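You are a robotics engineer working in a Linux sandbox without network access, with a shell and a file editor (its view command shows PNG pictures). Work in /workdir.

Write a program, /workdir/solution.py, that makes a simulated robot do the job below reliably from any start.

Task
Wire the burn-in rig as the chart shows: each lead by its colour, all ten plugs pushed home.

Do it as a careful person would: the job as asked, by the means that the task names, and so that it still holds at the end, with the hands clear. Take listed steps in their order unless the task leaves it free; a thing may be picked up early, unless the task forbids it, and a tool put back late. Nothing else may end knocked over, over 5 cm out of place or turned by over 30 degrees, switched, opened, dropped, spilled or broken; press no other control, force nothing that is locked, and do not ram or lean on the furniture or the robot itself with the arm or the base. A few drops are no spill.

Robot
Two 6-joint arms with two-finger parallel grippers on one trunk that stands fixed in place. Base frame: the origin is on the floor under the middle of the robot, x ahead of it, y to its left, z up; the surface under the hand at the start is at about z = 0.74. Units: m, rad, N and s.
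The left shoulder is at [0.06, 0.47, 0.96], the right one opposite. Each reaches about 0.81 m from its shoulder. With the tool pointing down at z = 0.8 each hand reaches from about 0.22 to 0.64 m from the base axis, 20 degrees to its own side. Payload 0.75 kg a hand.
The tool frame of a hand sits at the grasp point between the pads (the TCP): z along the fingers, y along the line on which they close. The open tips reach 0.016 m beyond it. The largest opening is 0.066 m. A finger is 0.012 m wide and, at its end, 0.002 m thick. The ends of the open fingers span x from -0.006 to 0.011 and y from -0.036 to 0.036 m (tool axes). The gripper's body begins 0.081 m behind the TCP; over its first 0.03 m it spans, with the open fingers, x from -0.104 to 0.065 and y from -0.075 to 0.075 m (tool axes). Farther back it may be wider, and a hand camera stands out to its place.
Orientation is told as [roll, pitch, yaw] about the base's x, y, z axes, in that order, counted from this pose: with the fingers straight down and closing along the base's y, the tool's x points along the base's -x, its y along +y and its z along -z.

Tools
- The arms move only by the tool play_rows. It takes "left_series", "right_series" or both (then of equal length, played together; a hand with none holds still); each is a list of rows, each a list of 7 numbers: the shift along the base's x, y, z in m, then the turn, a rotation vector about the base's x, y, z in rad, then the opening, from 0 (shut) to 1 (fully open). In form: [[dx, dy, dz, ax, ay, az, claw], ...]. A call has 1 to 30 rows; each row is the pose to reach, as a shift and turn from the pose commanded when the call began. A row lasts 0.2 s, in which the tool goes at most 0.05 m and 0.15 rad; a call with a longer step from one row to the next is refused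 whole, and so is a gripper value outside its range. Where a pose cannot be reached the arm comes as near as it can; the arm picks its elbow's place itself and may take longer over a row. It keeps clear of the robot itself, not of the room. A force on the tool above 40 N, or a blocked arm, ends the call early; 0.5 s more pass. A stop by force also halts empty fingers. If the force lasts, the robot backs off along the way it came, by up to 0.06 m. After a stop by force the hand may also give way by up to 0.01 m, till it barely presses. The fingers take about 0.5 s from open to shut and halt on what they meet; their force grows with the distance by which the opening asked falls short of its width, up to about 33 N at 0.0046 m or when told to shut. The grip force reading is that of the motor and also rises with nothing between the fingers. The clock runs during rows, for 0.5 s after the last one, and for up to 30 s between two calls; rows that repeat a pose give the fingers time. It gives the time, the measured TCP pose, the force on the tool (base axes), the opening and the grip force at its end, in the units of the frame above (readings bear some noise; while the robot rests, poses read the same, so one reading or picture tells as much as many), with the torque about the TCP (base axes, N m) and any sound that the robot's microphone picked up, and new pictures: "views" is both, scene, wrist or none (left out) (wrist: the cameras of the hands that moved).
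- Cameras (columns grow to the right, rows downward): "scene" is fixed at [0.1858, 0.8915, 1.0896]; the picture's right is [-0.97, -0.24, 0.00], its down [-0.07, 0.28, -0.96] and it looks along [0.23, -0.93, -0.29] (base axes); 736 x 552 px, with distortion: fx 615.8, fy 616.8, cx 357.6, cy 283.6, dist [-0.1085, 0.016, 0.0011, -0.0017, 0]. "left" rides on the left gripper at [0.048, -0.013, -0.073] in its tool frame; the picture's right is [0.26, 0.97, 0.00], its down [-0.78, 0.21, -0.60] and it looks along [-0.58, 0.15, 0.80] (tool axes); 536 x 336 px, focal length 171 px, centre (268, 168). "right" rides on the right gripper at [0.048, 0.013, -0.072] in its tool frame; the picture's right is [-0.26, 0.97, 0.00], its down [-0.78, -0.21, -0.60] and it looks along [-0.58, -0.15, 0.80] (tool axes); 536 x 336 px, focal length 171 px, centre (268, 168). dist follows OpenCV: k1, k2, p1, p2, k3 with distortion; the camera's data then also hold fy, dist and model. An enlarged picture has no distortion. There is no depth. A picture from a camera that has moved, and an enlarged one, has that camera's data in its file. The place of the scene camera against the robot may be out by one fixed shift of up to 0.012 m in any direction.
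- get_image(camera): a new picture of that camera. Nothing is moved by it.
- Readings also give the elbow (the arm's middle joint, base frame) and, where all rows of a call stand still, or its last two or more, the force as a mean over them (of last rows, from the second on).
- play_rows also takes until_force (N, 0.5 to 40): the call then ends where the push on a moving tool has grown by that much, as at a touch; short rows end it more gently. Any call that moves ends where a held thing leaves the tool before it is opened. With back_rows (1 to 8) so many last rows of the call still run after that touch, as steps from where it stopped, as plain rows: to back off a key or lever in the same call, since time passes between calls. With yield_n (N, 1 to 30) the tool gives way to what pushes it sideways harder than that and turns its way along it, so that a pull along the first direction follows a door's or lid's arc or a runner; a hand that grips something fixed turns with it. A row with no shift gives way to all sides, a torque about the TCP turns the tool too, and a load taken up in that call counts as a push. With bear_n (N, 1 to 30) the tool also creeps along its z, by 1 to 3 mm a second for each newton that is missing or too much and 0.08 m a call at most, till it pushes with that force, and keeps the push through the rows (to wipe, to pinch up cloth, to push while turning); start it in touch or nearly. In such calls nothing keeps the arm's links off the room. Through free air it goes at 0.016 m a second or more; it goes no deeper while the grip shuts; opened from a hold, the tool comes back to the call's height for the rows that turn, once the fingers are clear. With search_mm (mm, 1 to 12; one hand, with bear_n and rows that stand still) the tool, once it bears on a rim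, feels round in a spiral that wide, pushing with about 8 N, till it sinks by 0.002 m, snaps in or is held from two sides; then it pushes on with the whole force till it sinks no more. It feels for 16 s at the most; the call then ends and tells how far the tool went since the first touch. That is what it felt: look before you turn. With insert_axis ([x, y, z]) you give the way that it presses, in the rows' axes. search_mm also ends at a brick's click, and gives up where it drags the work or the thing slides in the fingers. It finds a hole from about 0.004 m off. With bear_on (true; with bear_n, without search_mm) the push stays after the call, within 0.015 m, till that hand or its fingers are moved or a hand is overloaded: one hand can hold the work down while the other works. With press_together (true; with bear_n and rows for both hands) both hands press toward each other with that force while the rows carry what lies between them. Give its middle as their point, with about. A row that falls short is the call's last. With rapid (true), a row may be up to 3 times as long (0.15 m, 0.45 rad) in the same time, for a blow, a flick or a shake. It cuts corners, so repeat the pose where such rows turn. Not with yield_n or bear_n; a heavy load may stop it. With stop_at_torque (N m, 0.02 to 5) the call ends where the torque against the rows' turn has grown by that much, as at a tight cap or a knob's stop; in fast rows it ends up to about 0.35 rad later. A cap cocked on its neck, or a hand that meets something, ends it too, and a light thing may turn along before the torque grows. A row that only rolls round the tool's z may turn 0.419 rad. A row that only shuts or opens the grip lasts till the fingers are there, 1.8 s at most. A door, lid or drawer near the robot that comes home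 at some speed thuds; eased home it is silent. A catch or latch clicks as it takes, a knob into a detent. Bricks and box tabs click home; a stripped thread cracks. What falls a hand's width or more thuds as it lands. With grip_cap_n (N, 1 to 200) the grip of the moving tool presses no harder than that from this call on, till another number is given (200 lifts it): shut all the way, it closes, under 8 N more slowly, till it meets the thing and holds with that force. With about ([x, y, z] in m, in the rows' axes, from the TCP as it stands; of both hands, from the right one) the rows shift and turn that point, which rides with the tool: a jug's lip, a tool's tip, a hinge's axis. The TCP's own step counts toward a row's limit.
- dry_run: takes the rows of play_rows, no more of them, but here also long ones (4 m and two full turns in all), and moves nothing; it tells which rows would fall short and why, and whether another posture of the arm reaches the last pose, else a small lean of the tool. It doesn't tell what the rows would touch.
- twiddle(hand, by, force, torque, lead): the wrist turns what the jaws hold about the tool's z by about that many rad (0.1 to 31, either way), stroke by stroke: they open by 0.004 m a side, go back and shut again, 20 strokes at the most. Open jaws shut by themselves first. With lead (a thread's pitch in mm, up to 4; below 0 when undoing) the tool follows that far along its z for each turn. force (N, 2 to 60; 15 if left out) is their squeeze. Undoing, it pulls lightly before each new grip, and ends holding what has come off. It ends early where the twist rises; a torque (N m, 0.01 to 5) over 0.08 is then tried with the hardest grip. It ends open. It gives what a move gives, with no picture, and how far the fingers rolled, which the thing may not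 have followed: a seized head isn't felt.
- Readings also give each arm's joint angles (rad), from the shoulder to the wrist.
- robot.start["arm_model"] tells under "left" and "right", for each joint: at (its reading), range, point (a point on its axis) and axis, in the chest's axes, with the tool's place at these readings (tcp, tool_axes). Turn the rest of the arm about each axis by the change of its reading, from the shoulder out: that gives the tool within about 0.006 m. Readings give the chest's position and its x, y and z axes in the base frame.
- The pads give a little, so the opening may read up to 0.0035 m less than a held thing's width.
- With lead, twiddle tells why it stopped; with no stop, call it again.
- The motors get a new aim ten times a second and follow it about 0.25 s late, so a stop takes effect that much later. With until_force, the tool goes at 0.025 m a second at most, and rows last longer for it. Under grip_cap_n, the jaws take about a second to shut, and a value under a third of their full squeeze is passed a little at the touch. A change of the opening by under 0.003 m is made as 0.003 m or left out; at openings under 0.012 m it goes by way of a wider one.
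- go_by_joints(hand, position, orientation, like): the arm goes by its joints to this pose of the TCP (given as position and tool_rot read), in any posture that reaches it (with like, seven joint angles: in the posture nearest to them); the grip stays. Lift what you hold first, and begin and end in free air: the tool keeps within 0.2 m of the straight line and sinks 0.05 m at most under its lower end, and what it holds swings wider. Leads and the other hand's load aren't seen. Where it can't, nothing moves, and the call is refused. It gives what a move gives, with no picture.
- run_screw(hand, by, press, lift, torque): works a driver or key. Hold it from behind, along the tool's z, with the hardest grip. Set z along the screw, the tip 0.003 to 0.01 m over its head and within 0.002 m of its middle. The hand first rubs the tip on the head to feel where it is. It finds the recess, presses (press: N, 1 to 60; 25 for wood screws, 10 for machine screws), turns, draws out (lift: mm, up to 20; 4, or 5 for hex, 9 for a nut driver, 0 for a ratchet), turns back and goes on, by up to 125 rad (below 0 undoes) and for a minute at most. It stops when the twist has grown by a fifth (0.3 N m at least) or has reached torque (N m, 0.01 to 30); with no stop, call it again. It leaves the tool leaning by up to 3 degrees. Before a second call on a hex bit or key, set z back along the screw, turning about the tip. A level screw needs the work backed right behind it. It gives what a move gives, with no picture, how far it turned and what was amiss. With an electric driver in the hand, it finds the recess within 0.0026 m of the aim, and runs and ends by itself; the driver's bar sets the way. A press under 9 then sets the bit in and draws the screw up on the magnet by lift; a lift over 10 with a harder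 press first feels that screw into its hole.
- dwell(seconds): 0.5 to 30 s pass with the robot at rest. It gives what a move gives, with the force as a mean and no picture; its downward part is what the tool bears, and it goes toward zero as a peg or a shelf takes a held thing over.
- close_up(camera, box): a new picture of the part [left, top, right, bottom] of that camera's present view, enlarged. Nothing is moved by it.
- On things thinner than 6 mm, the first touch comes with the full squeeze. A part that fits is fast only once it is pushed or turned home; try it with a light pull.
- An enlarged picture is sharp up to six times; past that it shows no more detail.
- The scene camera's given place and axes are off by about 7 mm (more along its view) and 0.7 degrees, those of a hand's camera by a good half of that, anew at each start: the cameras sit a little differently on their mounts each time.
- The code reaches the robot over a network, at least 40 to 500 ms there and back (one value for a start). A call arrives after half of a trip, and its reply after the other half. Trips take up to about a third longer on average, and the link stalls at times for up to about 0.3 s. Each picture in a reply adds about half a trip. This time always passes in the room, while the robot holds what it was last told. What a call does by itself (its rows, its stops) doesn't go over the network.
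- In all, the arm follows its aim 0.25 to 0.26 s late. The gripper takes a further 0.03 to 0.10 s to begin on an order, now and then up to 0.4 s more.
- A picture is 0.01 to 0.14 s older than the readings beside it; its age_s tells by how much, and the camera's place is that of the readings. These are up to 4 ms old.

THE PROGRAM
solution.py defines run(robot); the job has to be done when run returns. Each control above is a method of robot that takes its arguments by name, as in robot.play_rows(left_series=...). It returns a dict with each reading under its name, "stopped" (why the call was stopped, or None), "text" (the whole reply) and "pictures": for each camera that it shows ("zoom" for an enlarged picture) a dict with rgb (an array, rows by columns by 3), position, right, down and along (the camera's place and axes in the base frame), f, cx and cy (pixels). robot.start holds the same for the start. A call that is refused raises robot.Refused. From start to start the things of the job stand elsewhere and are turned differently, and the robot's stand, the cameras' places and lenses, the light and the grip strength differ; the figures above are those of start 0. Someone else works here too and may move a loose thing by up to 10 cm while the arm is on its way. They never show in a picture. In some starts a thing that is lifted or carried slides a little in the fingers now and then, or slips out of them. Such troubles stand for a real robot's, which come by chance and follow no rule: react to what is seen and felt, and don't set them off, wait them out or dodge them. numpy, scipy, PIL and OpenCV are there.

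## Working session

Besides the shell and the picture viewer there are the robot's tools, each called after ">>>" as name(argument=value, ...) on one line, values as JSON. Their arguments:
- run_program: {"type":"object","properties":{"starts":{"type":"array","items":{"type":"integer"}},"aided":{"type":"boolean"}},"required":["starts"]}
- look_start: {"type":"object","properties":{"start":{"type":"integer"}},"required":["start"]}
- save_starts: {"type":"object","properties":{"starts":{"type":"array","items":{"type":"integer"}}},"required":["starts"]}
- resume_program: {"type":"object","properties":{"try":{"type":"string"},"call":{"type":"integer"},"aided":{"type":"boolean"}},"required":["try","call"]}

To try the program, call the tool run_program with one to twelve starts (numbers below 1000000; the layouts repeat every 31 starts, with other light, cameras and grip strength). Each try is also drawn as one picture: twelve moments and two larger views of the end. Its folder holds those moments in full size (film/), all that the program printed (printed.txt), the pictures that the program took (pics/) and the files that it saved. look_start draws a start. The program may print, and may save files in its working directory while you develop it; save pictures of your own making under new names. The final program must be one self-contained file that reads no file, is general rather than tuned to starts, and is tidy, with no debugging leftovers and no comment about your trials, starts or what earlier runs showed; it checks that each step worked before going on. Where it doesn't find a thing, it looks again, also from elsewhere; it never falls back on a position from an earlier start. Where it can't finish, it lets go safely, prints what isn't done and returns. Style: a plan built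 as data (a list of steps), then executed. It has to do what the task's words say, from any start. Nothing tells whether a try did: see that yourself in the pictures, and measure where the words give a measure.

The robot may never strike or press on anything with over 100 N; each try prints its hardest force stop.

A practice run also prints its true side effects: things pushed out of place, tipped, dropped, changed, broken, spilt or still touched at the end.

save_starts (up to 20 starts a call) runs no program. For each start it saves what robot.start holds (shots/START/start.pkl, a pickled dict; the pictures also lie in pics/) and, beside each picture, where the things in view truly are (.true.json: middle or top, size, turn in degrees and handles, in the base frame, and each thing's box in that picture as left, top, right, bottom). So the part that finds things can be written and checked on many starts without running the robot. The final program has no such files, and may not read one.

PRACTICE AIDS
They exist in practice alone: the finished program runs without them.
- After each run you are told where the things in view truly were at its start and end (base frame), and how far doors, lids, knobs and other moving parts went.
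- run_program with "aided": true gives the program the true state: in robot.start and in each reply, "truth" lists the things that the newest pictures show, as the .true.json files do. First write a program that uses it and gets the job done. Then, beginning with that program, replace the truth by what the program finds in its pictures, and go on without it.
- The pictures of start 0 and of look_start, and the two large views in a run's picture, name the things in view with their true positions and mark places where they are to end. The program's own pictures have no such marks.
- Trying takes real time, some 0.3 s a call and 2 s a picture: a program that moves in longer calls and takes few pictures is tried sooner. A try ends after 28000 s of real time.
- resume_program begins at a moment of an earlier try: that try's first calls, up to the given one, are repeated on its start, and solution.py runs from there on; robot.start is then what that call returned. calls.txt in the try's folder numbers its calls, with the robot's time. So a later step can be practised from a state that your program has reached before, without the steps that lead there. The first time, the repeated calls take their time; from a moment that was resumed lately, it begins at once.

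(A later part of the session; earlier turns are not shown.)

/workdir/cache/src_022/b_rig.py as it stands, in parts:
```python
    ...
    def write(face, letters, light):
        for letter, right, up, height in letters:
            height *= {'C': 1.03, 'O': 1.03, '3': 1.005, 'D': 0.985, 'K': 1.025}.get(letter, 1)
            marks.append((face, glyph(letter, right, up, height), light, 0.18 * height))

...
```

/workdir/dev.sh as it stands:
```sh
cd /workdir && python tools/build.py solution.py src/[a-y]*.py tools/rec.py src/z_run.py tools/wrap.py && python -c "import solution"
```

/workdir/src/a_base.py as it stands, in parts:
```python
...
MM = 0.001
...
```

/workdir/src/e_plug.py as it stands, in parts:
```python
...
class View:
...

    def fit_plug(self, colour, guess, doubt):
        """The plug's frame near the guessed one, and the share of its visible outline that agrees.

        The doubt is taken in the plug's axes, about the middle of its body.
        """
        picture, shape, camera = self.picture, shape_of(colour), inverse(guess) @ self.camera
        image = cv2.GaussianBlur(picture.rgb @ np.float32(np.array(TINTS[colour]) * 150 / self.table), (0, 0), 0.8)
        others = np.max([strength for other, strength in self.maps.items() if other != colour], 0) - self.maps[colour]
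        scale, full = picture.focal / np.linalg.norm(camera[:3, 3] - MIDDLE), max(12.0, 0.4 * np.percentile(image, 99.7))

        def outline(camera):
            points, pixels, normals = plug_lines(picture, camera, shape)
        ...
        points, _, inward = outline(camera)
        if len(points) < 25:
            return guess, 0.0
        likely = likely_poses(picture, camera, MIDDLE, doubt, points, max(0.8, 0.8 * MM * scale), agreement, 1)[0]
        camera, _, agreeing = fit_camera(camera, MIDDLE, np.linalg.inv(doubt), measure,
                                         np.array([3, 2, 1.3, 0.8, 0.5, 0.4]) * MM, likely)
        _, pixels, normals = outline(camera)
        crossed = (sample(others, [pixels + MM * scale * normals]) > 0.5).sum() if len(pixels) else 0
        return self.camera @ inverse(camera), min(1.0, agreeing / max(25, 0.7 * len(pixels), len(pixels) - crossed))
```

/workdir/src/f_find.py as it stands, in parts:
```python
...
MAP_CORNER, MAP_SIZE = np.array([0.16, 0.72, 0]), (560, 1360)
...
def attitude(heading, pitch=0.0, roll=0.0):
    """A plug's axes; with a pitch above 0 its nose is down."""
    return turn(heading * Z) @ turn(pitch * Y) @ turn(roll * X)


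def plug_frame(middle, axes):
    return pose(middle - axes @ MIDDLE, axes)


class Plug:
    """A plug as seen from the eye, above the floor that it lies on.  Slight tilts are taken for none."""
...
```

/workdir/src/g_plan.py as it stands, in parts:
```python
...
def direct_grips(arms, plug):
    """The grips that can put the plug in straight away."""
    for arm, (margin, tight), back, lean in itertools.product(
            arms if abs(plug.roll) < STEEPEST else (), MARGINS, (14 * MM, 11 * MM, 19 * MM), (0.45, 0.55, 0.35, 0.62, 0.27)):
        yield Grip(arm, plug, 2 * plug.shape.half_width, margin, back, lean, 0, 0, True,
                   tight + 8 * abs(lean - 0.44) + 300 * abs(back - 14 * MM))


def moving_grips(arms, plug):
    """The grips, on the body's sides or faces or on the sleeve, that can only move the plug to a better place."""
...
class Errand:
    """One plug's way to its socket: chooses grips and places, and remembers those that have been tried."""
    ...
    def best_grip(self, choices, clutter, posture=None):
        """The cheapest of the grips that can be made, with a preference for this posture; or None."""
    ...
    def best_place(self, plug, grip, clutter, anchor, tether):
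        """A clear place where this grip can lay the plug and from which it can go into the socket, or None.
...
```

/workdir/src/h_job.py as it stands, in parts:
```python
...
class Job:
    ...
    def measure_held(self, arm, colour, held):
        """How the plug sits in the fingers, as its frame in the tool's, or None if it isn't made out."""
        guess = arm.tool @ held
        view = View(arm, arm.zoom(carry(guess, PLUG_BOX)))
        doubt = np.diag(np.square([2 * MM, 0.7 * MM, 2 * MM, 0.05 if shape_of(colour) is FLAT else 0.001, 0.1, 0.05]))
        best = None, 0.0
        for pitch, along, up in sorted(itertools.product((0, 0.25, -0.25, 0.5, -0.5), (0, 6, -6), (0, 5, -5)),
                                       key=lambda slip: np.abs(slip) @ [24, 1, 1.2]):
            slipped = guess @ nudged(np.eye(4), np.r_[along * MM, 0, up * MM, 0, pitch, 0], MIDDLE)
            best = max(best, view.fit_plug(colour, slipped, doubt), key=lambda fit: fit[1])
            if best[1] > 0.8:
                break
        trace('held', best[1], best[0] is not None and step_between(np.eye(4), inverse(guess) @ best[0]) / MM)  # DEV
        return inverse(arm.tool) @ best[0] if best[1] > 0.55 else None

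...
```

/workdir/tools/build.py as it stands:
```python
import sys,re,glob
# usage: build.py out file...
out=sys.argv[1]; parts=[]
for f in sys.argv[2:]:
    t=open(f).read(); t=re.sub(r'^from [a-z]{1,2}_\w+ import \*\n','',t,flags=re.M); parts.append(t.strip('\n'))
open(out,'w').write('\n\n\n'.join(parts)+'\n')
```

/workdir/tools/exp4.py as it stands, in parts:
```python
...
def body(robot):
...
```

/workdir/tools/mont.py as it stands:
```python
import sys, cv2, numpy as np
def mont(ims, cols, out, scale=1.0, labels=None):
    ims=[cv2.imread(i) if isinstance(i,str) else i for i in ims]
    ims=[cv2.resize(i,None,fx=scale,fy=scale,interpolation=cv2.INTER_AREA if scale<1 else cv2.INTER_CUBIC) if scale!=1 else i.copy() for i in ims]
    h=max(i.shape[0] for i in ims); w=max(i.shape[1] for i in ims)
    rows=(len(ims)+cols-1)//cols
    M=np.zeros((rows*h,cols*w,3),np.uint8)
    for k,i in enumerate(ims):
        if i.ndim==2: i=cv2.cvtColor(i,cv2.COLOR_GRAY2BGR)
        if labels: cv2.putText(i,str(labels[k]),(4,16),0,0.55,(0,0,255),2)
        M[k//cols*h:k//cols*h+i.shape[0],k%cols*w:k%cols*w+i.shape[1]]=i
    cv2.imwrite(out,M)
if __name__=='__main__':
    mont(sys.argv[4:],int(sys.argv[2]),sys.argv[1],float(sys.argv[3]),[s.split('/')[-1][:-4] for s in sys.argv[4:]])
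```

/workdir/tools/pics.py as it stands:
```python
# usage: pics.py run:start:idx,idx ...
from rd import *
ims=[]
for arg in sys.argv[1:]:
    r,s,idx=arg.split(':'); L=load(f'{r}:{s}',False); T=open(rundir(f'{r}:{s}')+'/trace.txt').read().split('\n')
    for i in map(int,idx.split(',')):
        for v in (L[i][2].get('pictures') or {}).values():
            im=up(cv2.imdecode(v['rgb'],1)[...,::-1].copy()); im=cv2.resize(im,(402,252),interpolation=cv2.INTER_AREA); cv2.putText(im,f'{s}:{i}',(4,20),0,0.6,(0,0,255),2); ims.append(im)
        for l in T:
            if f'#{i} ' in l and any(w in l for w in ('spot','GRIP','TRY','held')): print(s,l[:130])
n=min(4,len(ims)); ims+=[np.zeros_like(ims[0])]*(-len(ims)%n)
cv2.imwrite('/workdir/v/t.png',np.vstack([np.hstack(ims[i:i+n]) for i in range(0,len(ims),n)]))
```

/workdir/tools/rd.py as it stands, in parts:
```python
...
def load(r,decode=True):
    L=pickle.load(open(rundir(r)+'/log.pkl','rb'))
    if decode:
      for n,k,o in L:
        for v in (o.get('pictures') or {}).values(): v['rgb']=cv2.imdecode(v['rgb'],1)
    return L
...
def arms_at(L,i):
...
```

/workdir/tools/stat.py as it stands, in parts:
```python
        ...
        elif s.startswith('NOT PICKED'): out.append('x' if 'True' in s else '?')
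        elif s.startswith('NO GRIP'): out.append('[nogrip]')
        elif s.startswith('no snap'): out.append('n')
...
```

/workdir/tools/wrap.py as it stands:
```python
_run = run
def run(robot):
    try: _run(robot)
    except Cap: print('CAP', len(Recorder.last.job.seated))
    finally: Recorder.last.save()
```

View /workdir/v/t.png

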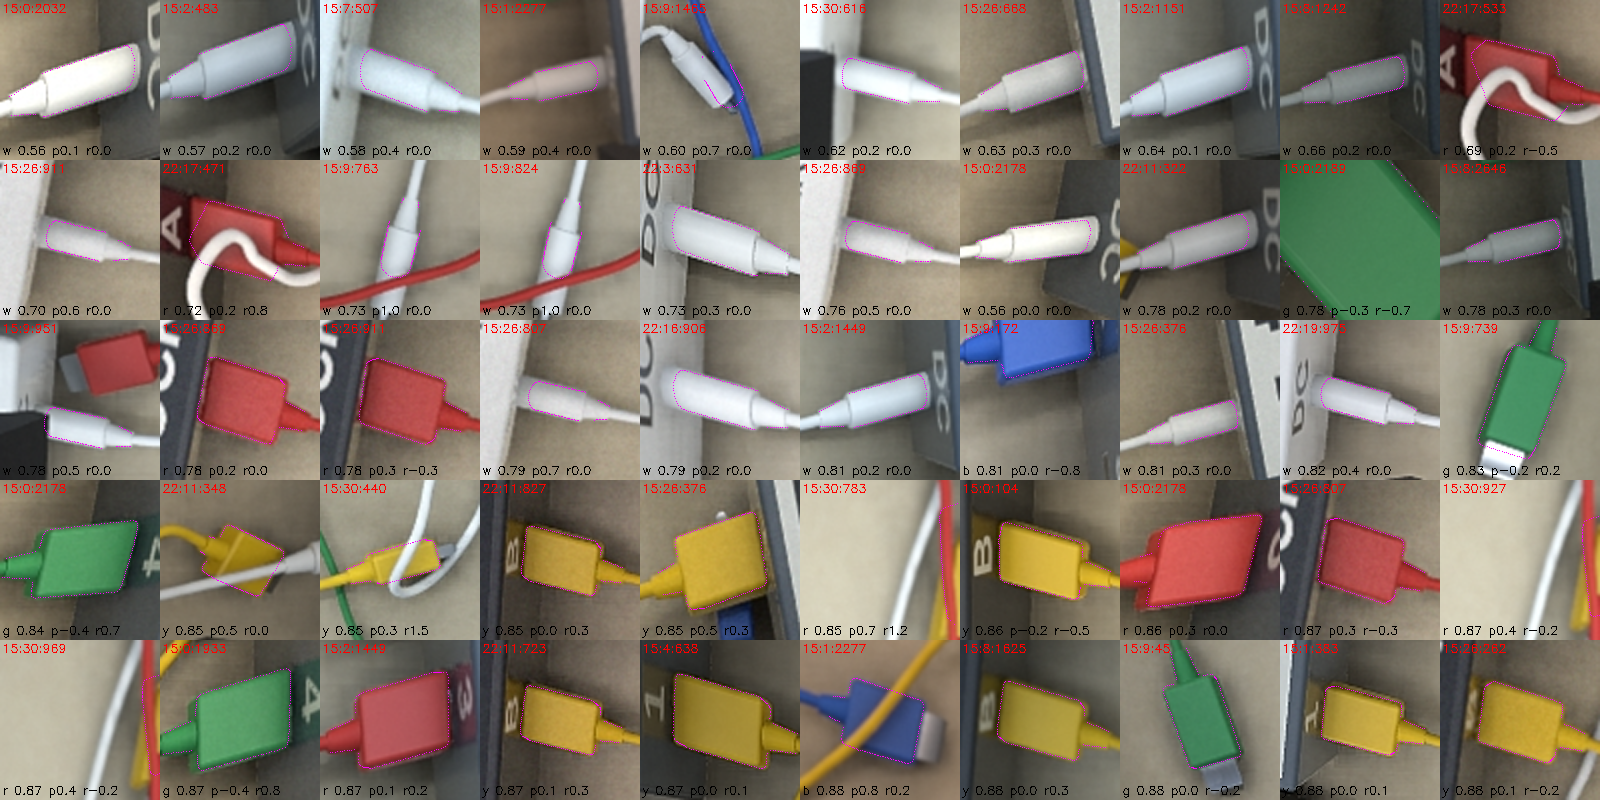

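```bash
cd /workdir && python - <<'EOF'
p='src/e_plug.py'; t=open(p).read()
t=t.replace("def fit_plug(self, colour, guess, doubt):","def fit_plug(self, colour, guess, doubt, least=75):")
t=t.replace("The doubt is taken in the plug's axes, about the middle of its body.","The doubt is taken in the plug's axes, about the middle of its body.  The outline counts as so many points\n        at the least.")
t=t.replace("agreeing / max(25, 0.7","agreeing / max(least, 0.7")
open(p,'w').write(t)
p='src/h_job.py'; t=open(p).read()
t=t.replace("view.fit_plug(colour, slipped, doubt)","view.fit_plug(colour, slipped, doubt, 25)")
open(p,'w').write(t)
p='tools/stat.py'; t=open(p).read()
t=t.replace("elif s.startswith('NO GRIP'): out.append('[nogrip]')","elif s.startswith('NO GRIP'): out.append('' if out[-1]=='?' else 'G')")
open(p,'w').write(t)
EOF
cd tools && python tclose.py; cd ..; sh dev.sh; cat > tools/tplan.py <<'EOF'
from rd import *
from h_job import *
import g_plan,time
g_plan.trace=print
L=load('22:17',False); A=arms_at(L,400)
st=[o['state'] for n,k,o in L if 'state' in o][-1]
for txt in sys.argv[1:]:
    x,y,h,p,r=map(float,txt.split(',')); plug=Plug('green',plug_frame(np.array([x,y,5+8*abs(p)+6*abs(r)])*MM,attitude(np.radians(h),p,r)))
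    e=Errand(A,'green','DOCK C',{}); t=time.time(); z=np.zeros(MAP_SIZE,np.float32)
    g=e.best_grip([*direct_grips(A,plug),*moving_grips(A,plug)],z); print(txt,time.time()-t)
    if g and not g.direct: e.best_place(plug,g,z,plug.middle,0.3); print(time.time()-t)
EOF
grep -h "NO GRIP" runs/022_start17/trace.txt | head -2; cd tools; python tplan.py -120,-100,0,0,0 -120,-100,0,0.4,0.5 -120,-100,170,0,0 -120,-100,-90,0,1.5 -12,-100,-90,0,0
```

```text
61.97798752784729
[  0   0   0   0   0   0   0   7  10 399  48] [ 0  0  0  0  1  1  5 12 13 89 18] 112
 559 #421 NO GRIP [-242.5 306.7 5.2] 90.70
 568 #424 NO GRIP [-242.5 -264.5 5.3] -90.17
grip ('right', 'direct', 14.0, 0.45, 0, 0, 12.0) 0.08000000000000007 8.0
-120,-100,0,0,0 0.25258731842041016
grip ('right', 'direct', 14.0, 0.45, 0, 0, 12.0) 0.08000000000000007 8.5
-120,-100,0,0.4,0.5 0.2566835880279541
grip ('right', 'relay', 14.0, 0.0, 0, 0, 12.0) 8.0 8.0
-120,-100,170,0,0 0.4118626117706299
place 2.7103558259205998 (array([-120., -135.,    6.]), 90.0)
0.5730960369110107
grip ('right', 'relay', 14.0, 0.0, 0, -1.5707963267948966, 12.0) 8.21238898038469 8.5
-120,-100,-90,0,1.5 0.22113418579101562
place 1.5425739752699625 (array([-135., -135.,    6.]), -90.0)
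0.3585951328277588
grip ('right', 'relay', 37.0, 0.0, 3.141592653589793, 0.74, 7.0) 18.281686609063218 3.071969313173513
-12,-100,-90,0,0 0.21692800521850586
place 2.691584780991473 (array([-120., -105.,    6.]), -90.0)
0.7502765655517578
```

```bash
cd /workdir/tools; python tplan.py -242,293,90.7,0,0 -242,-250,-90,0,0 -255,-250,-90,0,0; cd ..; sed -i 's/^CAP = .*/CAP = 1500/' tools/rec.py; sh dev.sh
```

```text
grip ('left', 'relay', 37.0, 0.0, 0, 0.6, 12.0) 14.916239187830039 2.1675216243399213
-242,293,90.7,0,0 0.21259856224060059
place 4.341186760047657 (array([-135.,  180.,    6.]), 0.0)
1.805110216140747
grip ('right', 'relay', 37.0, 0.0, 0, -0.74, 12.0) 16.025377260006124 0.7892454799877492
-242,-250,-90,0,0 0.20885300636291504
place 2.122855060777291 (array([-120., -195.,    6.]), 0.0)
0.8887810707092285
-255,-250,-90,0,0 0.19502520561218262
```

>>> run_program(starts=[3,5,6,10,12,17])

```text
start 3: the program ran to its end; ended at 1023 s after 605 calls; force stops 1, the hardest at 40 N; side effects: none; picture: runs/026_start3/film.png
truly, at the start (base frame, m): red lead middle [0.373, 0.126, 0.744]; red plug middle [0.327, 0.388, 0.746], turned -4.0 degrees; red plug middle [0.434, -0.137, 0.746], turned -167.0 degrees; yellow lead middle [0.416, -0.049, 0.743]; yellow plug middle [0.423, 0.182, 0.746], turned -2.0 degrees; yellow plug middle [0.41, -0.281, 0.746], turned 178.0 degrees; green lead middle [0.214, -0.078, 0.743]; green plug middle [0.214, 0.194, 0.746], turned 0.0 degrees; green plug middle [0.213, -0.349, 0.746], turned 180.0 degrees; blue lead middle [0.323, -0.114, 0.743]; blue plug middle [0.322, 0.155, 0.746], turned 11.0 degrees; blue plug middle [0.29, -0.383, 0.746], turned 172.0 degrees; white lead middle [0.355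, 0.012, 0.742]; white plug middle [0.38, 0.367, 0.746], turned 5.0 degrees; white plug middle [0.328, -0.344, 0.746], turned 176.0 degrees
truly, at the end (base frame, m): red lead middle [0.319, 0.074, 0.755]; red plug middle [0.443, 0.235, 0.769], turned -90.0 degrees; red plug middle [0.443, -0.05, 0.769], turned -90.0 degrees; yellow lead middle [0.352, 0.019, 0.76]; yellow plug middle [0.443, 0.125, 0.77], turned -88.0 degrees; yellow plug middle [0.443, 0.034, 0.77], turned -89.0 degrees; green lead middle [0.304, -0.158, 0.752]; green plug middle [0.443, -0.092, 0.77], turned -90.0 degrees; green plug middle [0.443, -0.225, 0.77], turned -90.0 degrees; blue lead middle [0.347, -0.142, 0.753]; blue plug middle [0.443, -0.007, 0.77], turned -91.0 degrees; blue plug middle [0.442, -0.335, 0.77], turned -90.0 degrees; white lead middle [0.355, 0.052, 0.755]; white plug middle [0.443, 0.335, 0.77], turned -91.0 degrees; white plug middle [0.444, -0.134, 0.77], turned -89.0 degrees
10 of 10 plugs are home.

start 5: the program ran to its end; ended at 895 s after 600 calls; force stops 0; side effects: none; picture: runs/026_start5/film.png
truly, at the start (base frame, m): red lead middle [0.328, 0.031, 0.743]; red plug middle [0.318, 0.302, 0.746], turned 3.0 degrees; red plug middle [0.338, -0.241, 0.746], turned -175.0 degrees; yellow lead middle [0.469, -0.036, 0.743]; yellow plug middle [0.485, 0.195, 0.746], turned -4.0 degrees; yellow plug middle [0.454, -0.267, 0.746], turned 176.0 degrees; green lead middle [0.287, -0.098, 0.743]; green plug middle [0.263, 0.172, 0.746], turned 5.0 degrees; green plug middle [0.311, -0.369, 0.746], turned -175.0 degrees; blue lead middle [0.426, -0.094, 0.743]; blue plug middle [0.41, 0.177, 0.746], turned 3.0 degrees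; blue plug middle [0.442, -0.365, 0.746], turned -177.0 degrees; white lead middle [0.35, 0.014, 0.742]; white plug middle [0.333, 0.37, 0.746], turned 1.0 degrees; white plug middle [0.35, -0.341, 0.746], turned 170.0 degrees
truly, at the end (base frame, m): red lead middle [0.368, 0.086, 0.753]; red plug middle [0.493, 0.235, 0.77], turned -90.0 degrees; red plug middle [0.493, -0.05, 0.77], turned -89.0 degrees; yellow lead middle [0.378, 0.072, 0.756]; yellow plug middle [0.493, 0.126, 0.77], turned -91.0 degrees; yellow plug middle [0.493, 0.034, 0.77], turned -89.0 degrees; green lead middle [0.354, -0.158, 0.753]; green plug middle [0.493, -0.092, 0.77], turned -90.0 degrees; green plug middle [0.493, -0.225, 0.77], turned -89.0 degrees; blue lead middle [0.376, -0.16, 0.751]; blue plug middle [0.492, -0.007, 0.77], turned -93.0 degrees; blue plug middle [0.493, -0.334, 0.77], turned -91.0 degrees; white lead middle [0.359, 0.079, 0.749]; white plug middle [0.492, 0.335, 0.77], turned -90.0 degrees; white plug middle [0.493, -0.134, 0.77], turned -89.0 degrees
10 of 10 plugs are home.

start 6: the program ran to its end; ended at 892 s after 636 calls; force stops 0; side effects: none; picture: runs/026_start6/film.png
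truly, at the start (base frame, m): red lead middle [0.367, 0.133, 0.743]; red plug middle [0.386, 0.404, 0.746], turned -4.0 degrees; red plug middle [0.347, -0.137, 0.746], turned 176.0 degrees; yellow lead middle [0.479, 0.007, 0.743]; yellow plug middle [0.48, 0.239, 0.746], turned 0.0 degrees; yellow plug middle [0.477, -0.224, 0.746], turned 180.0 degrees; green lead middle [0.3, -0.023, 0.743]; green plug middle [0.264, 0.246, 0.746], turned 8.0 degrees; green plug middle [0.337, -0.292, 0.746], turned -172.0 degrees; blue lead middle [0.432, -0.009, 0.743]; blue plug middle [0.443, 0.262, 0.746], turned -2.0 degrees; blue plug middle [0.42, -0.28, 0.746], turned 178.0 degrees; white lead middle [0.401, -0.109, 0.742]; white plug middle [0.39, 0.248, 0.746], turned 2.0 degrees; white plug middle [0.413, -0.466, 0.746], turned -178.0 degrees
truly, at the end (base frame, m): red lead middle [0.37, 0.098, 0.753]; red plug middle [0.493, 0.235, 0.77], turned -89.0 degrees; red plug middle [0.493, -0.051, 0.77], turned -88.0 degrees; yellow lead middle [0.408, 0.017, 0.754]; yellow plug middle [0.493, 0.125, 0.77], turned -90.0 degrees; yellow plug middle [0.493, 0.034, 0.77], turned -89.0 degrees; green lead middle [0.354, -0.166, 0.752]; green plug middle [0.493, -0.092, 0.77], turned -90.0 degrees; green plug middle [0.493, -0.225, 0.77], turned -90.0 degrees; blue lead middle [0.394, -0.143, 0.752]; blue plug middle [0.493, -0.007, 0.77], turned -92.0 degrees; blue plug middle [0.493, -0.335, 0.77], turned -91.0 degrees; white lead middle [0.374, 0.075, 0.75]; white plug middle [0.493, 0.335, 0.77], turned -89.0 degrees; white plug middle [0.494, -0.134, 0.77], turned -90.0 degrees
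10 of 10 plugs are home.

start 10: the program ran to its end; ended at 1112 s after 718 calls; force stops 0; side effects: none; picture: runs/026_start10/film.png
truly, at the start (base frame, m): red lead middle [0.289, 0.155, 0.743]; red plug middle [0.279, 0.427, 0.746], turned 2.0 degrees; red plug middle [0.299, -0.116, 0.746], turned -178.0 degrees; yellow lead middle [0.428, 0.088, 0.744]; yellow plug middle [0.421, 0.319, 0.746], turned 4.0 degrees; yellow plug middle [0.445, -0.143, 0.746], turned -175.0 degrees; green lead middle [0.235, 0.046, 0.743]; green plug middle [0.248, 0.317, 0.746], turned -3.0 degrees; green plug middle [0.221, -0.225, 0.746], turned 177.0 degrees; blue lead middle [0.432, -0.124, 0.743]; blue plug middle [0.447, 0.144, 0.746], turned 5.0 degrees; blue plug middle [0.414, -0.393, 0.746], turned 176.0 degrees; white lead middle [0.362, 0.004, 0.742]; white plug middle [0.349, 0.36, 0.746], turned 2.0 degrees; white plug middle [0.375, -0.353, 0.746], turned -178.0 degrees
truly, at the end (base frame, m): red lead middle [0.318, 0.19, 0.751]; red plug middle [0.443, 0.335, 0.77], turned -90.0 degrees; yellow lead middle [0.334, 0.176, 0.751]; yellow plug middle [0.443, 0.225, 0.77], turned -91.0 degrees; yellow plug middle [0.443, 0.134, 0.77], turned -89.0 degrees; green lead middle [0.305, -0.043, 0.752]; green plug middle [0.443, 0.008, 0.77], turned -91.0 degrees; green plug middle [0.443, -0.125, 0.77], turned -90.0 degrees; blue lead middle [0.402, -0.045, 0.75]; blue plug middle [0.443, 0.092, 0.77], turned -91.0 degrees; blue plug middle [0.443, -0.235, 0.77], turned -90.0 degrees; white lead middle [0.304, 0.191, 0.748]; white plug middle [0.444, 0.435, 0.77], turned -90.0 degrees; white plug middle [0.444, -0.034, 0.77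], turned -90.0 degrees
10 of 10 plugs are home.

start 12: the program ran to its end; ended at 987 s after 607 calls; force stops 0; side effects: none; picture: runs/026_start12/film.png
truly, at the start (base frame, m): red lead middle [0.406, 0.106, 0.743]; red plug middle [0.373, 0.376, 0.746], turned 6.0 degrees; red plug middle [0.444, -0.163, 0.746], turned -172.0 degrees; yellow lead middle [0.417, 0.001, 0.744]; yellow plug middle [0.429, 0.232, 0.746], turned 5.0 degrees; yellow plug middle [0.395, -0.229, 0.746], turned 176.0 degrees; green lead middle [0.245, -0.076, 0.743]; green plug middle [0.25, 0.196, 0.746], turned -1.0 degrees; green plug middle [0.24, -0.347, 0.746], turned 179.0 degrees; blue lead middle [0.431, -0.183, 0.743]; blue plug middle [0.447, 0.088, 0.746], turned -3.0 degrees; blue plug middle [0.418, -0.454, 0.746], turned 177.0 degrees; white lead middle [0.317, 0.062, 0.742]; white plug middle [0.294, 0.418, 0.746], turned 4.0 degrees; white plug middle [0.34, -0.294, 0.746], turned -176.0 degrees
truly, at the end (base frame, m): red lead middle [0.321, 0.093, 0.75]; red plug middle [0.443, 0.235, 0.77], turned -91.0 degrees; red plug middle [0.443, -0.051, 0.77], turned -88.0 degrees; yellow lead middle [0.327, 0.067, 0.755]; yellow plug middle [0.443, 0.126, 0.77], turned -92.0 degrees; yellow plug middle [0.443, 0.033, 0.77], turned -88.0 degrees; green lead middle [0.305, -0.147, 0.753]; green plug middle [0.443, -0.092, 0.77], turned -91.0 degrees; green plug middle [0.443, -0.225, 0.77], turned -90.0 degrees; blue lead middle [0.39, -0.167, 0.75]; blue plug middle [0.443, -0.007, 0.77], turned -91.0 degrees; blue plug middle [0.443, -0.335, 0.77], turned -89.0 degrees; white lead middle [0.303, 0.087, 0.749]; white plug middle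 [0.444, 0.335, 0.77], turned -90.0 degrees; white plug middle [0.443, -0.134, 0.77], turned -90.0 degrees
10 of 10 plugs are home.

start 17: the program ran to its end; ended at 1312 s after 843 calls; force stops 0; side effects: none; picture: runs/026_start17/film.png
truly, at the start (base frame, m): red lead middle [0.321, -0.071, 0.743]; red plug middle [0.347, 0.199, 0.746], turned -6.0 degrees; red plug middle [0.294, -0.342, 0.746], turned 174.0 degrees; yellow lead middle [0.396, 0.01, 0.743]; yellow plug middle [0.386, 0.242, 0.746], turned 3.0 degrees; yellow plug middle [0.419, -0.22, 0.748], turned -170.0 degrees; green lead middle [0.216, -0.079, 0.743]; green plug middle [0.216, 0.193, 0.746], turned 0.0 degrees; green plug middle [0.215, -0.35, 0.746], turned 180.0 degrees; blue lead middle [0.412, -0.186, 0.743]; blue plug middle [0.419, 0.085, 0.746], turned -2.0 degrees; blue plug middle [0.404, -0.458, 0.746], turned 178.0 degrees; white lead middle [0.439, -0.169, 0.742]; white plug middle [0.44, 0.188, 0.746], turned 0.0 degrees; white plug middle [0.437, -0.526, 0.746], turned 180.0 degrees
truly, at the end (base frame, m): red lead middle [0.318, 0.04, 0.751]; red plug middle [0.443, 0.186, 0.769], turned -92.0 degrees; red plug middle [0.443, -0.1, 0.77], turned -90.0 degrees; yellow lead middle [0.326, 0.027, 0.754]; yellow plug middle [0.443, 0.075, 0.77], turned -91.0 degrees; yellow plug middle [0.443, -0.016, 0.77], turned -89.0 degrees; green lead middle [0.228, -0.17, 0.746]; green plug middle [0.443, -0.142, 0.77], turned -89.0 degrees; green plug middle [0.202, -0.347, 0.746], turned -148.0 degrees; blue lead middle [0.372, -0.204, 0.75]; blue plug middle [0.443, -0.058, 0.77], turned -91.0 degrees; blue plug middle [0.443, -0.385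, 0.77], turned -90.0 degrees; white lead middle [0.399, 0.015, 0.765]; white plug middle [0.443, 0.284, 0.77], turned 93.0 degrees; white plug middle [0.444, -0.184, 0.77], turned -90.0 degrees
Not done: plug the green lead into DOCK C
Not done: see the green plug home in DOCK C
9 of 10 plugs are home.
```

```bash
cd /workdir; cp solution.py cache/dev_026.py; cp -r src cache/src_026; python tools/stat.py 26; grep -h STOP runs/026_*/trace.txt | cut -c1-200; grep -v -E "spot|sight|label|held|PROBE|near|push|chart" runs/026_start17/trace.txt | awk '/green/{f=1} f' | cut -c1-170 | head -70
```

```text
3 1018s  r>S3:r(6.2)d+ y>DB:r(20.2)d+ y>S1:d+ w>PDC:d+ w>SDC:d+ r>DA:d+ b>S2:d(19.7)F!d+ b>DD:d+ g>DC:r(6.2)d+ g>S4:r(6.2)d+
5 890s  y>S1:r^xrd+ b>DD:d+ b>S2:d+ y>DB:r(2.2)xr(2.6)d+ w>SDC:d+ r>S3:d+ w>PDC:d+ r>DA:d+ g>DC:d+ g>S4:rd+
6 888s  y>DB:r(6.3)d+ y>S1:d+ b>S2:rd+ b>DD:d+ w>SDC:d+ w>PDC:d(11.9)+ r>DA:rd+ r>S3:d+ g>DC:d+ g>S4:rd+
10 1108s  b>S2:r(6.2)d+ y>S1:rxrxr(0.0)xr(2.4)d+ y>DB:r(10.0)xr(5.9)d+ b>DD:d+ w>SDC:d+ w>PDC:d+ r>S3:d+ r>DA:d+ g>S4:r(20.0)d+ g>DC:r(5.1)d+
12 982s  b>S2:r(5.7)d+ r>S3:d+ y>DB:r(6.3)d+ b>DD:d+ y>S1:d+ r>DA:d+ w>SDC:d+ w>PDC:d+ g>S4:rd+ g>DC:rd+
17 1308s  y>S1:r(5.4)Sr(4.8)d+ w>SDC:d+ b>S2:r(5.8)d+ b>DD:rd+ y>DB:d+ w>PDC:d+ r>DA:d(19.7)+ r>S3:d+ g>DC:r(0.0)xr(0.0)xr(0.0)xGGGr(0.0)xGGG[F] g>S4:rxr(5.1)d+[F] g>DC:GGGGGGGGGG[F][F]GGGGGGGGGG[F][F]
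 112 #58 STOP stopped in row 3 (right hand): the held thing left the tool; the commanded pose is now the measured one
 589 #344 STOP stopped in row 20 (left hand): the force on the tool passed its limit at 40 N (the readings are from after the stop); the commanded pose is now the measured one
 681 #467 TRY green DOCK C
 685 #489 grip (right relay 37.00 0.00 0 -0.74 12.00) 15.90 1.04
 685 #489 place 2.62 ([-150. -180. 6.] 0.00)
 690 #491 close 0.99 [ 1. -0.4 -0.1] 5.06 0.00 0.00 0.00
 690 #491 grip (right relay 37.00 0.00 0 -0.74 12.00) 13.99 0.86
 690 #491 GRIP [-242.4 -250.7 5.1] -90.01 0.00 0.00 (right relay 37.00 0.00 0 -0.74 12.00)
 690 #491 place 2.62 ([-150. -180. 6.] 0.00)
 702 #491 lowered [0.1 0. 0.7 3.3 1.5 5.2]
 704 #491 gripped 0.00
 707 #491 NOT PICKED True
 707 #491 TRY green DOCK C
 710 #504 grip (right relay 37.00 0.00 3.14 -0.74 12.00) 16.76 0.90
 710 #504 place 2.48 ([-135. -300. 6.] -45.00)
 719 #507 close 0.99 [ 0.4 -2.3 0.2] 5.27 0.02 0.00 0.00
 719 #507 grip (right relay 37.00 0.00 3.14 -0.74 12.00) 14.63 1.15
 719 #507 GRIP [-245.2 -252.5 5.3] -89.02 0.00 0.00 (right relay 37.00 0.00 3.14 -0.74 12.00)
 719 #507 place 2.46 ([-135. -300. 6.] -45.00)
 732 #507 lowered [-0.5 -1.6 1.1 0.2 2.7 -3.5]
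 734 #507 gripped 0.00
 737 #507 NOT PICKED True
 737 #507 TRY green DOCK C
 744 #523 grip (right relay 50.00 0.20 0 -0.74 12.00) 25.93 1.09
 744 #523 place 2.49 ([ -75. -195. 6.] 0.00)
 749 #525 close 0.99 [ 0.8 -0.6 0. ] 5.25 -0.00 0.00 0.00
 749 #525 grip (right relay 50.00 0.20 0 -0.74 12.00) 22.57 1.13
 749 #525 GRIP [-252. -252.6 5.2] -90.57 0.00 0.00 (right relay 50.00 0.20 0 -0.74 12.00)
 749 #525 place 2.49 ([ -75. -195. 6.] 0.00)
 762 #525 lowered [-0.9 -1.2 1.9 0.5 5.9 -1. ]
 763 #525 gripped 0.00
 766 #525 NOT PICKED True
 766 #525 TRY green DOCK C
 770 #539 NO GRIP [-253.2 -252.1 5.3] -90.49 0.00 0.00
 770 #539 TRY green DOCK C
 772 #541 grip (right relay 50.00 0.20 3.14 -0.74 12.00) 26.58 1.12
 772 #541 place 3.70 ([ -60. -195. 6.] 45.00)
 778 #543 place 3.65 ([ -60. -180. 6.] 45.00)
 788 #546 close 0.93 [ 0.2 -2.2 0.7] 5.98 0.02 0.00 0.00
 788 #546 NO GRIP [-252.4 -254.1 6. ] -89.55 0.00 0.00
 788 #546 TRY green DOCK C
 796 #549 NO GRIP [-253.2 -252.2 5.3] -90.41 0.00 0.00
 796 #549 TRY green DOCK C
 799 #551 grip (right relay 50.00 0.20 0 -0.74 12.00) 30.02 1.22
 799 #551 place 2.49 ([ -75. -195. 6.] 0.00)
 804 #553 close 0.99 [ 0.8 -0.1 -0. ] 5.29 0.00 0.00 0.00
 804 #553 grip (right relay 37.00 0.20 0 -0.74 12.00) 25.85 1.18
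 804 #553 GRIP [-252.2 -252.3 5.3] -90.55 0.00 0.00 (right relay 37.00 0.20 0 -0.74 12.00)
 804 #553 place 2.59 ([-150. -180. 6.] 0.00)
 812 #553 lowered [ 1.2 1.3 0. 6.6 -5.2 -3.8]
 813 #553 gripped 0.00
 816 #553 NOT PICKED True
 816 #553 TRY green DOCK C
 820 #562 NO GRIP [-253.3 -251.9 5.2] -90.41 0.00 0.00
 820 #562 TRY green DOCK C
 822 #564 grip (right relay 50.00 0.20 3.14 -0.74 12.00) 26.80 1.08
 822 #564 place 3.65 ([ -60. -180. 6.] 45.00)
 828 #566 place 3.65 ([ -60. -180. 6.] 45.00)
 838 #569 close 0.99 [ 0.1 -1.3 0.4] 5.66 0.02 0.00 0.00
 838 #569 NO GRIP [-252.7 -253.9 5.7] -89.59 0.00 0.00
 838 #569 TRY green DOCK C
 845 #572 NO GRIP [-253.4 -252.1 5.3] -90.25 0.00 0.00
 845 #572 FAILED plug the green lead into DOCK C
 845 #572 TRY green SOURCE 4
 855 #575 grip (left relay 37.00 0.33 0 0.36 12.00) 13.92 8.50
 855 #575 place 3.71 ([-90. 225. 6.] 45.00)
 859 #577 place 3.71 ([-90. 225. 6.] 45.00)
 864 #579 close 0.99 [-1.1 -0.4 -4.8] 6.24 -0.28 0.00 0.00
 864 #579 grip (left relay 37.00 0.00 0 0.74 12.00) 13.19 2.46
 864 #579 GRIP [-242.4 290.9 6.2] 88.86 0.00 0.00 (left relay 37.00 0.00 0 0.74 12.00)
 864 #579 place 9.20 ([-105. 225. 6.] 0.00)
 878 #579 lowered [ 3.1 -1.3 3.4 -5.5 -0.4 -9.6]
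```

View /workdir/runs/026_start17/film.png

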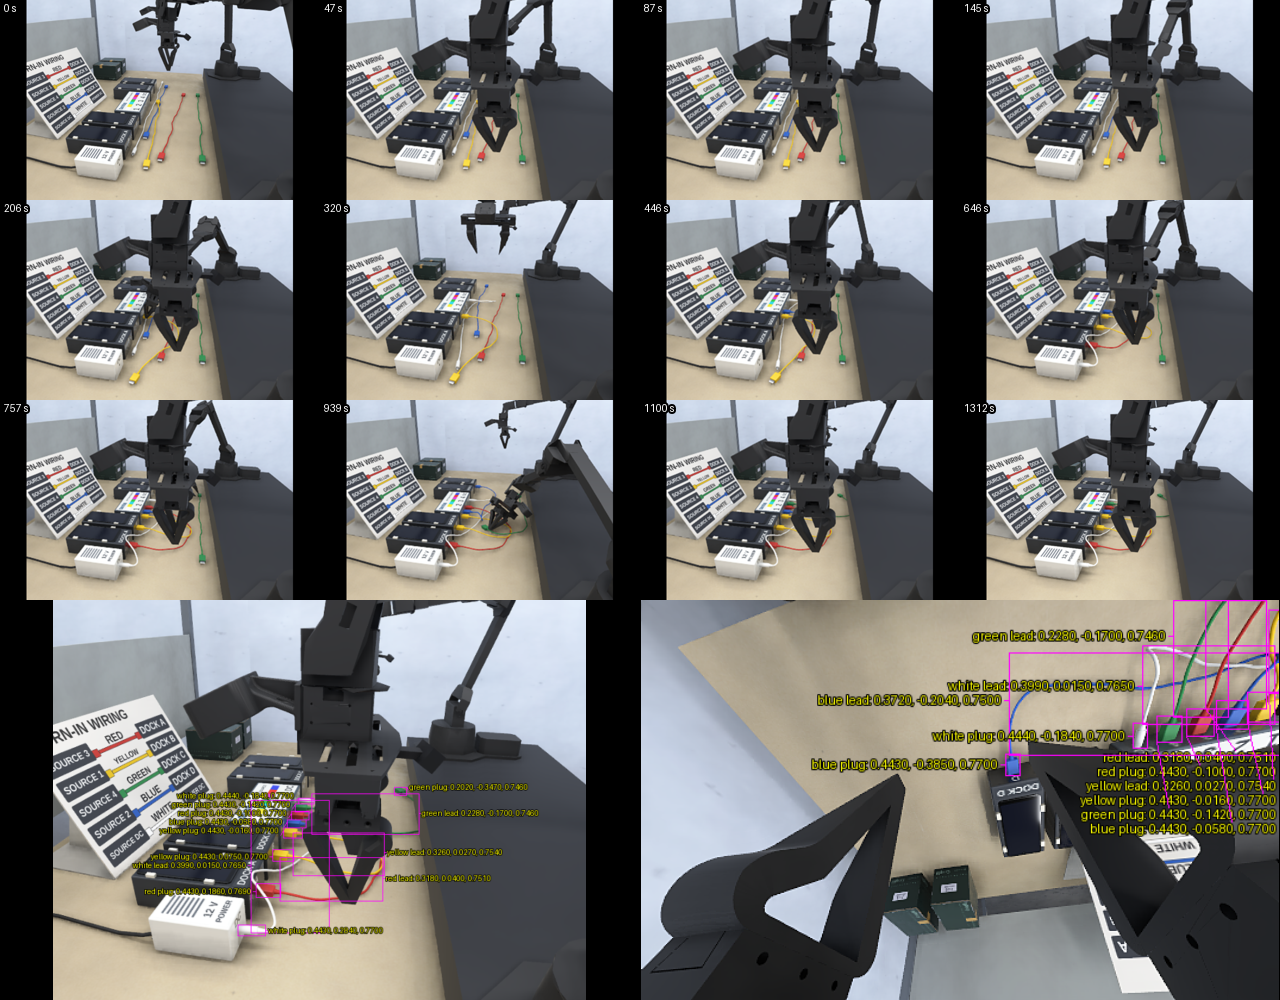

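```bash
cd /workdir && grep -B12 -A6 "STOP" runs/026_start3/trace.txt | grep -v -E "spot|sight" | cut -c1-190; for s in 5 10; do grep -B4 "NOT PICKED" runs/026_start$s/trace.txt | grep -E "GRIP|lowered|gripped" | cut -c1-150; done; grep -B5 "STOP" runs/026_start17/trace.txt | cut -c1-150; grep -h REACH runs/026_*/trace.txt | wc -l; cat tools/pstat.py | head -30
```

```text
 560 #342 grip (left direct 14.00 0.45 0 0 12.00) 12.08 7.98
 565 #344 close 0.99 [ 0.7 -0.3 0.5] 5.50 -0.01 0.00 0.00
 565 #344 grip (left direct 14.00 0.45 0 0 12.00) 10.08 8.50
 565 #344 GRIP [-155.1 205.4 5.5] 104.84 0.00 0.00 (left direct 14.00 0.45 0 0 12.00)
 577 #344 lowered [ 1.5 0. 0.7 -1.2 -1.8 -5.6]
 584 #344 gripped 19.70
 589 #344 STOP stopped in row 20 (left hand): the force on the tool passed its limit at 40 N (the readings are from after the stop); the commanded pose is now the measured one
 589 #344 INSERT FAILED 19.00
 589 #344 place 3.73 ([-150. 60. 6.] 0.00)
 604 #344 laid 18.90 [ 0.2 -0.4 -0.8 -4. -5.3 4.8]
 608 #344 TRY blue SOURCE 2
 101 #57 GRIP [ -54.2 -216.9 3.8] -93.85 0.00 0.00 (right relay 14.00 0.00 0 0 7.00)
 118 #57 lowered [ 4.3 1.5 13.3 5.3 -14.3 0.6]
 376 #236 GRIP [-15.9 341.5 6. ] 64.96 0.00 0.00 (left relay 37.00 0.40 0 -0.25 12.00)
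 388 #236 lowered [-0.2 -0.9 1. -3.2 4. -4.2]
 390 #236 gripped 2.20
 230 #138 GRIP [ -12.1 -185.1 4.6] -79.87 0.00 0.00 (right relay 37.00 0.20 0 0.45 12.00)
 241 #138 lowered [-2.9 4.2 5.1 5.1 -3.1 2.7]
 254 #152 GRIP [ -11.7 -185.6 4.7] -80.74 0.00 0.00 (right relay 50.00 0.20 0 0.45 12.00)
 266 #152 lowered [-3.4 4.1 3.5 0.6 -2.4 7.6]
 285 #168 GRIP [ -12.9 -186.8 6.8] -83.65 0.00 0.00 (right relay 37.00 0.00 3.14 0.74 12.00)
 303 #168 lowered [ -0. 3.8 5.1 3.6 -10.2 4.2]
 305 #168 gripped 0.00
 438 #260 GRIP [-30.4 399.2 4. ] 96.54 0.00 0.00 (left relay 37.00 0.00 0 -0.25 12.00)
 448 #260 lowered [-1.8 0.2 0.4 -1.7 -0.9 -0.5]
 450 #260 gripped 10.00
  96 #58 grip (right relay 37.00 0.00 3.14 0.56 7.00) 13.46 7.22
  96 #58 GRIP [ -39.4 -121.2 7.2] -80.59 0.00 -0.11 (right relay 37.00 0.00 3.14 0.56 7.00)
  96 #58 place 2.55 ([-105. -120. 6.] -90.00)
 109 #58 lowered [-2.4 0.5 4.1 1.4 2.8 1.9]
 111 #58 gripped 5.40
 112 #58 STOP stopped in row 3 (right hand): the held thing left the tool; the commanded pose is now the measured one
0
import sys,glob,re,numpy as np
def arrs(l): return [np.array(x.split(),float) for x in re.findall(r'\[([^\]]*)\]',l)]
for d in sorted(glob.glob('/workdir/runs/%03d_*'%int(sys.argv[1])),key=lambda d:int(d.split('start')[1])):
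    near=[];push=[];out=[];seen={}
    for l in open(d+'/trace.txt'):
        w=l.split()[2:]
        if w[0]=='TRY': sock=w[2][0]+w[3]
        elif w[0]=='GRIP': arm='L' if 'left' in l else 'R'; lean=l.split('(')[1].split()[3]
        elif w[0]=='near': near.append(arrs(l)[1])
        elif w[0]=='push': a=arrs(l); push.append((float(w[1]),a[0],a[1]))
        elif w[0]=='snap' or w[:2]==['no','snap']:
            fr=np.median(near[1:6],0); s=1 if arm=='L' else -1; ok=w[0]=='snap'
            p=push[-2 if ok and len(push)>1 else -1]; e=arrs(l)[0]
            seen[sock,ok]=seen.get((sock,ok),0)+1
            if seen[sock,ok]<3: out.append('%s%s%s %s F%d (%.0f %.0f %.0f) net(%.0f %.0f) x%.1f'%(sock,arm,lean[1:],'OK' if ok else '--',p[0],-p[2][0],s*p[2][1],p[2][2],-(p[2]-fr)[0],s*(p[2]-fr)[1],e[0]))
            near=[];push=[]
    if out: print(d.split('start')[1]); print('\n'.join('   '+' | '.join('%-48s'%o for o in out[i:i+3]) for i in range(0,len(out),3)))
```

```bash
cd /workdir/tools && python pics.py 26:3:342,344 26:10:136,138,260 26:5:55,57,236 >/dev/null; python - <<'EOF'
from rd import *
L=load('26:3',False)
for i in range(352,366):
    n,k,o=L[i]
    if n=='play_rows': print(i,len(k.get('left_series',[])),o['left_position'],o['left_wrist_force'],o['left_finger_gap'])
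EOF
```

```text
352 2 [0.3103, 0.1585, 0.7619] [-2.2, 3.9, 4.3] 0.0317
353 5 [0.3106, 0.1581, 0.7622] [-2.3, 3.0, 6.7] 0.0197
354 20 [0.4382, 0.067, 0.7943] [0.7, -1.2, 0.9] 0.019
355 14 [0.3141, 0.0106, 0.7929] [0.5, -0.8, 2.2] 0.019
356 2 [0.3136, 0.0154, 0.781] [0.8, -1.9, 1.6] 0.019
357 2 [0.3109, 0.0176, 0.7767] [-2.1, 3.7, 1.8] 0.019
358 2 [0.3094, 0.0165, 0.7768] [-1.9, 6.6, 1.4] 0.019
359 2 [0.3104, 0.0154, 0.7777] [-0.6, 4.2, 1.2] 0.0189
360 2 [0.3105, 0.0151, 0.7778] [-0.5, 4.5, 1.2] 0.0189
361 2 [0.3109, 0.0131, 0.7778] [-0.4, 0.2, 0.5] 0.0189
362 3 [0.3115, 0.011, 0.7736] [0.3, -0.4, 2.0] 0.0189
363 2 [0.3118, 0.0148, 0.7644] [-1.3, 1.5, 2.6] 0.0189
364 1 [0.3118, 0.0144, 0.7613] [0.6, 0.6, 1.2] 0.0189
365 5 [0.3117, 0.0162, 0.7594] [-0.8, 4.2, 2.7] 0.0318
```

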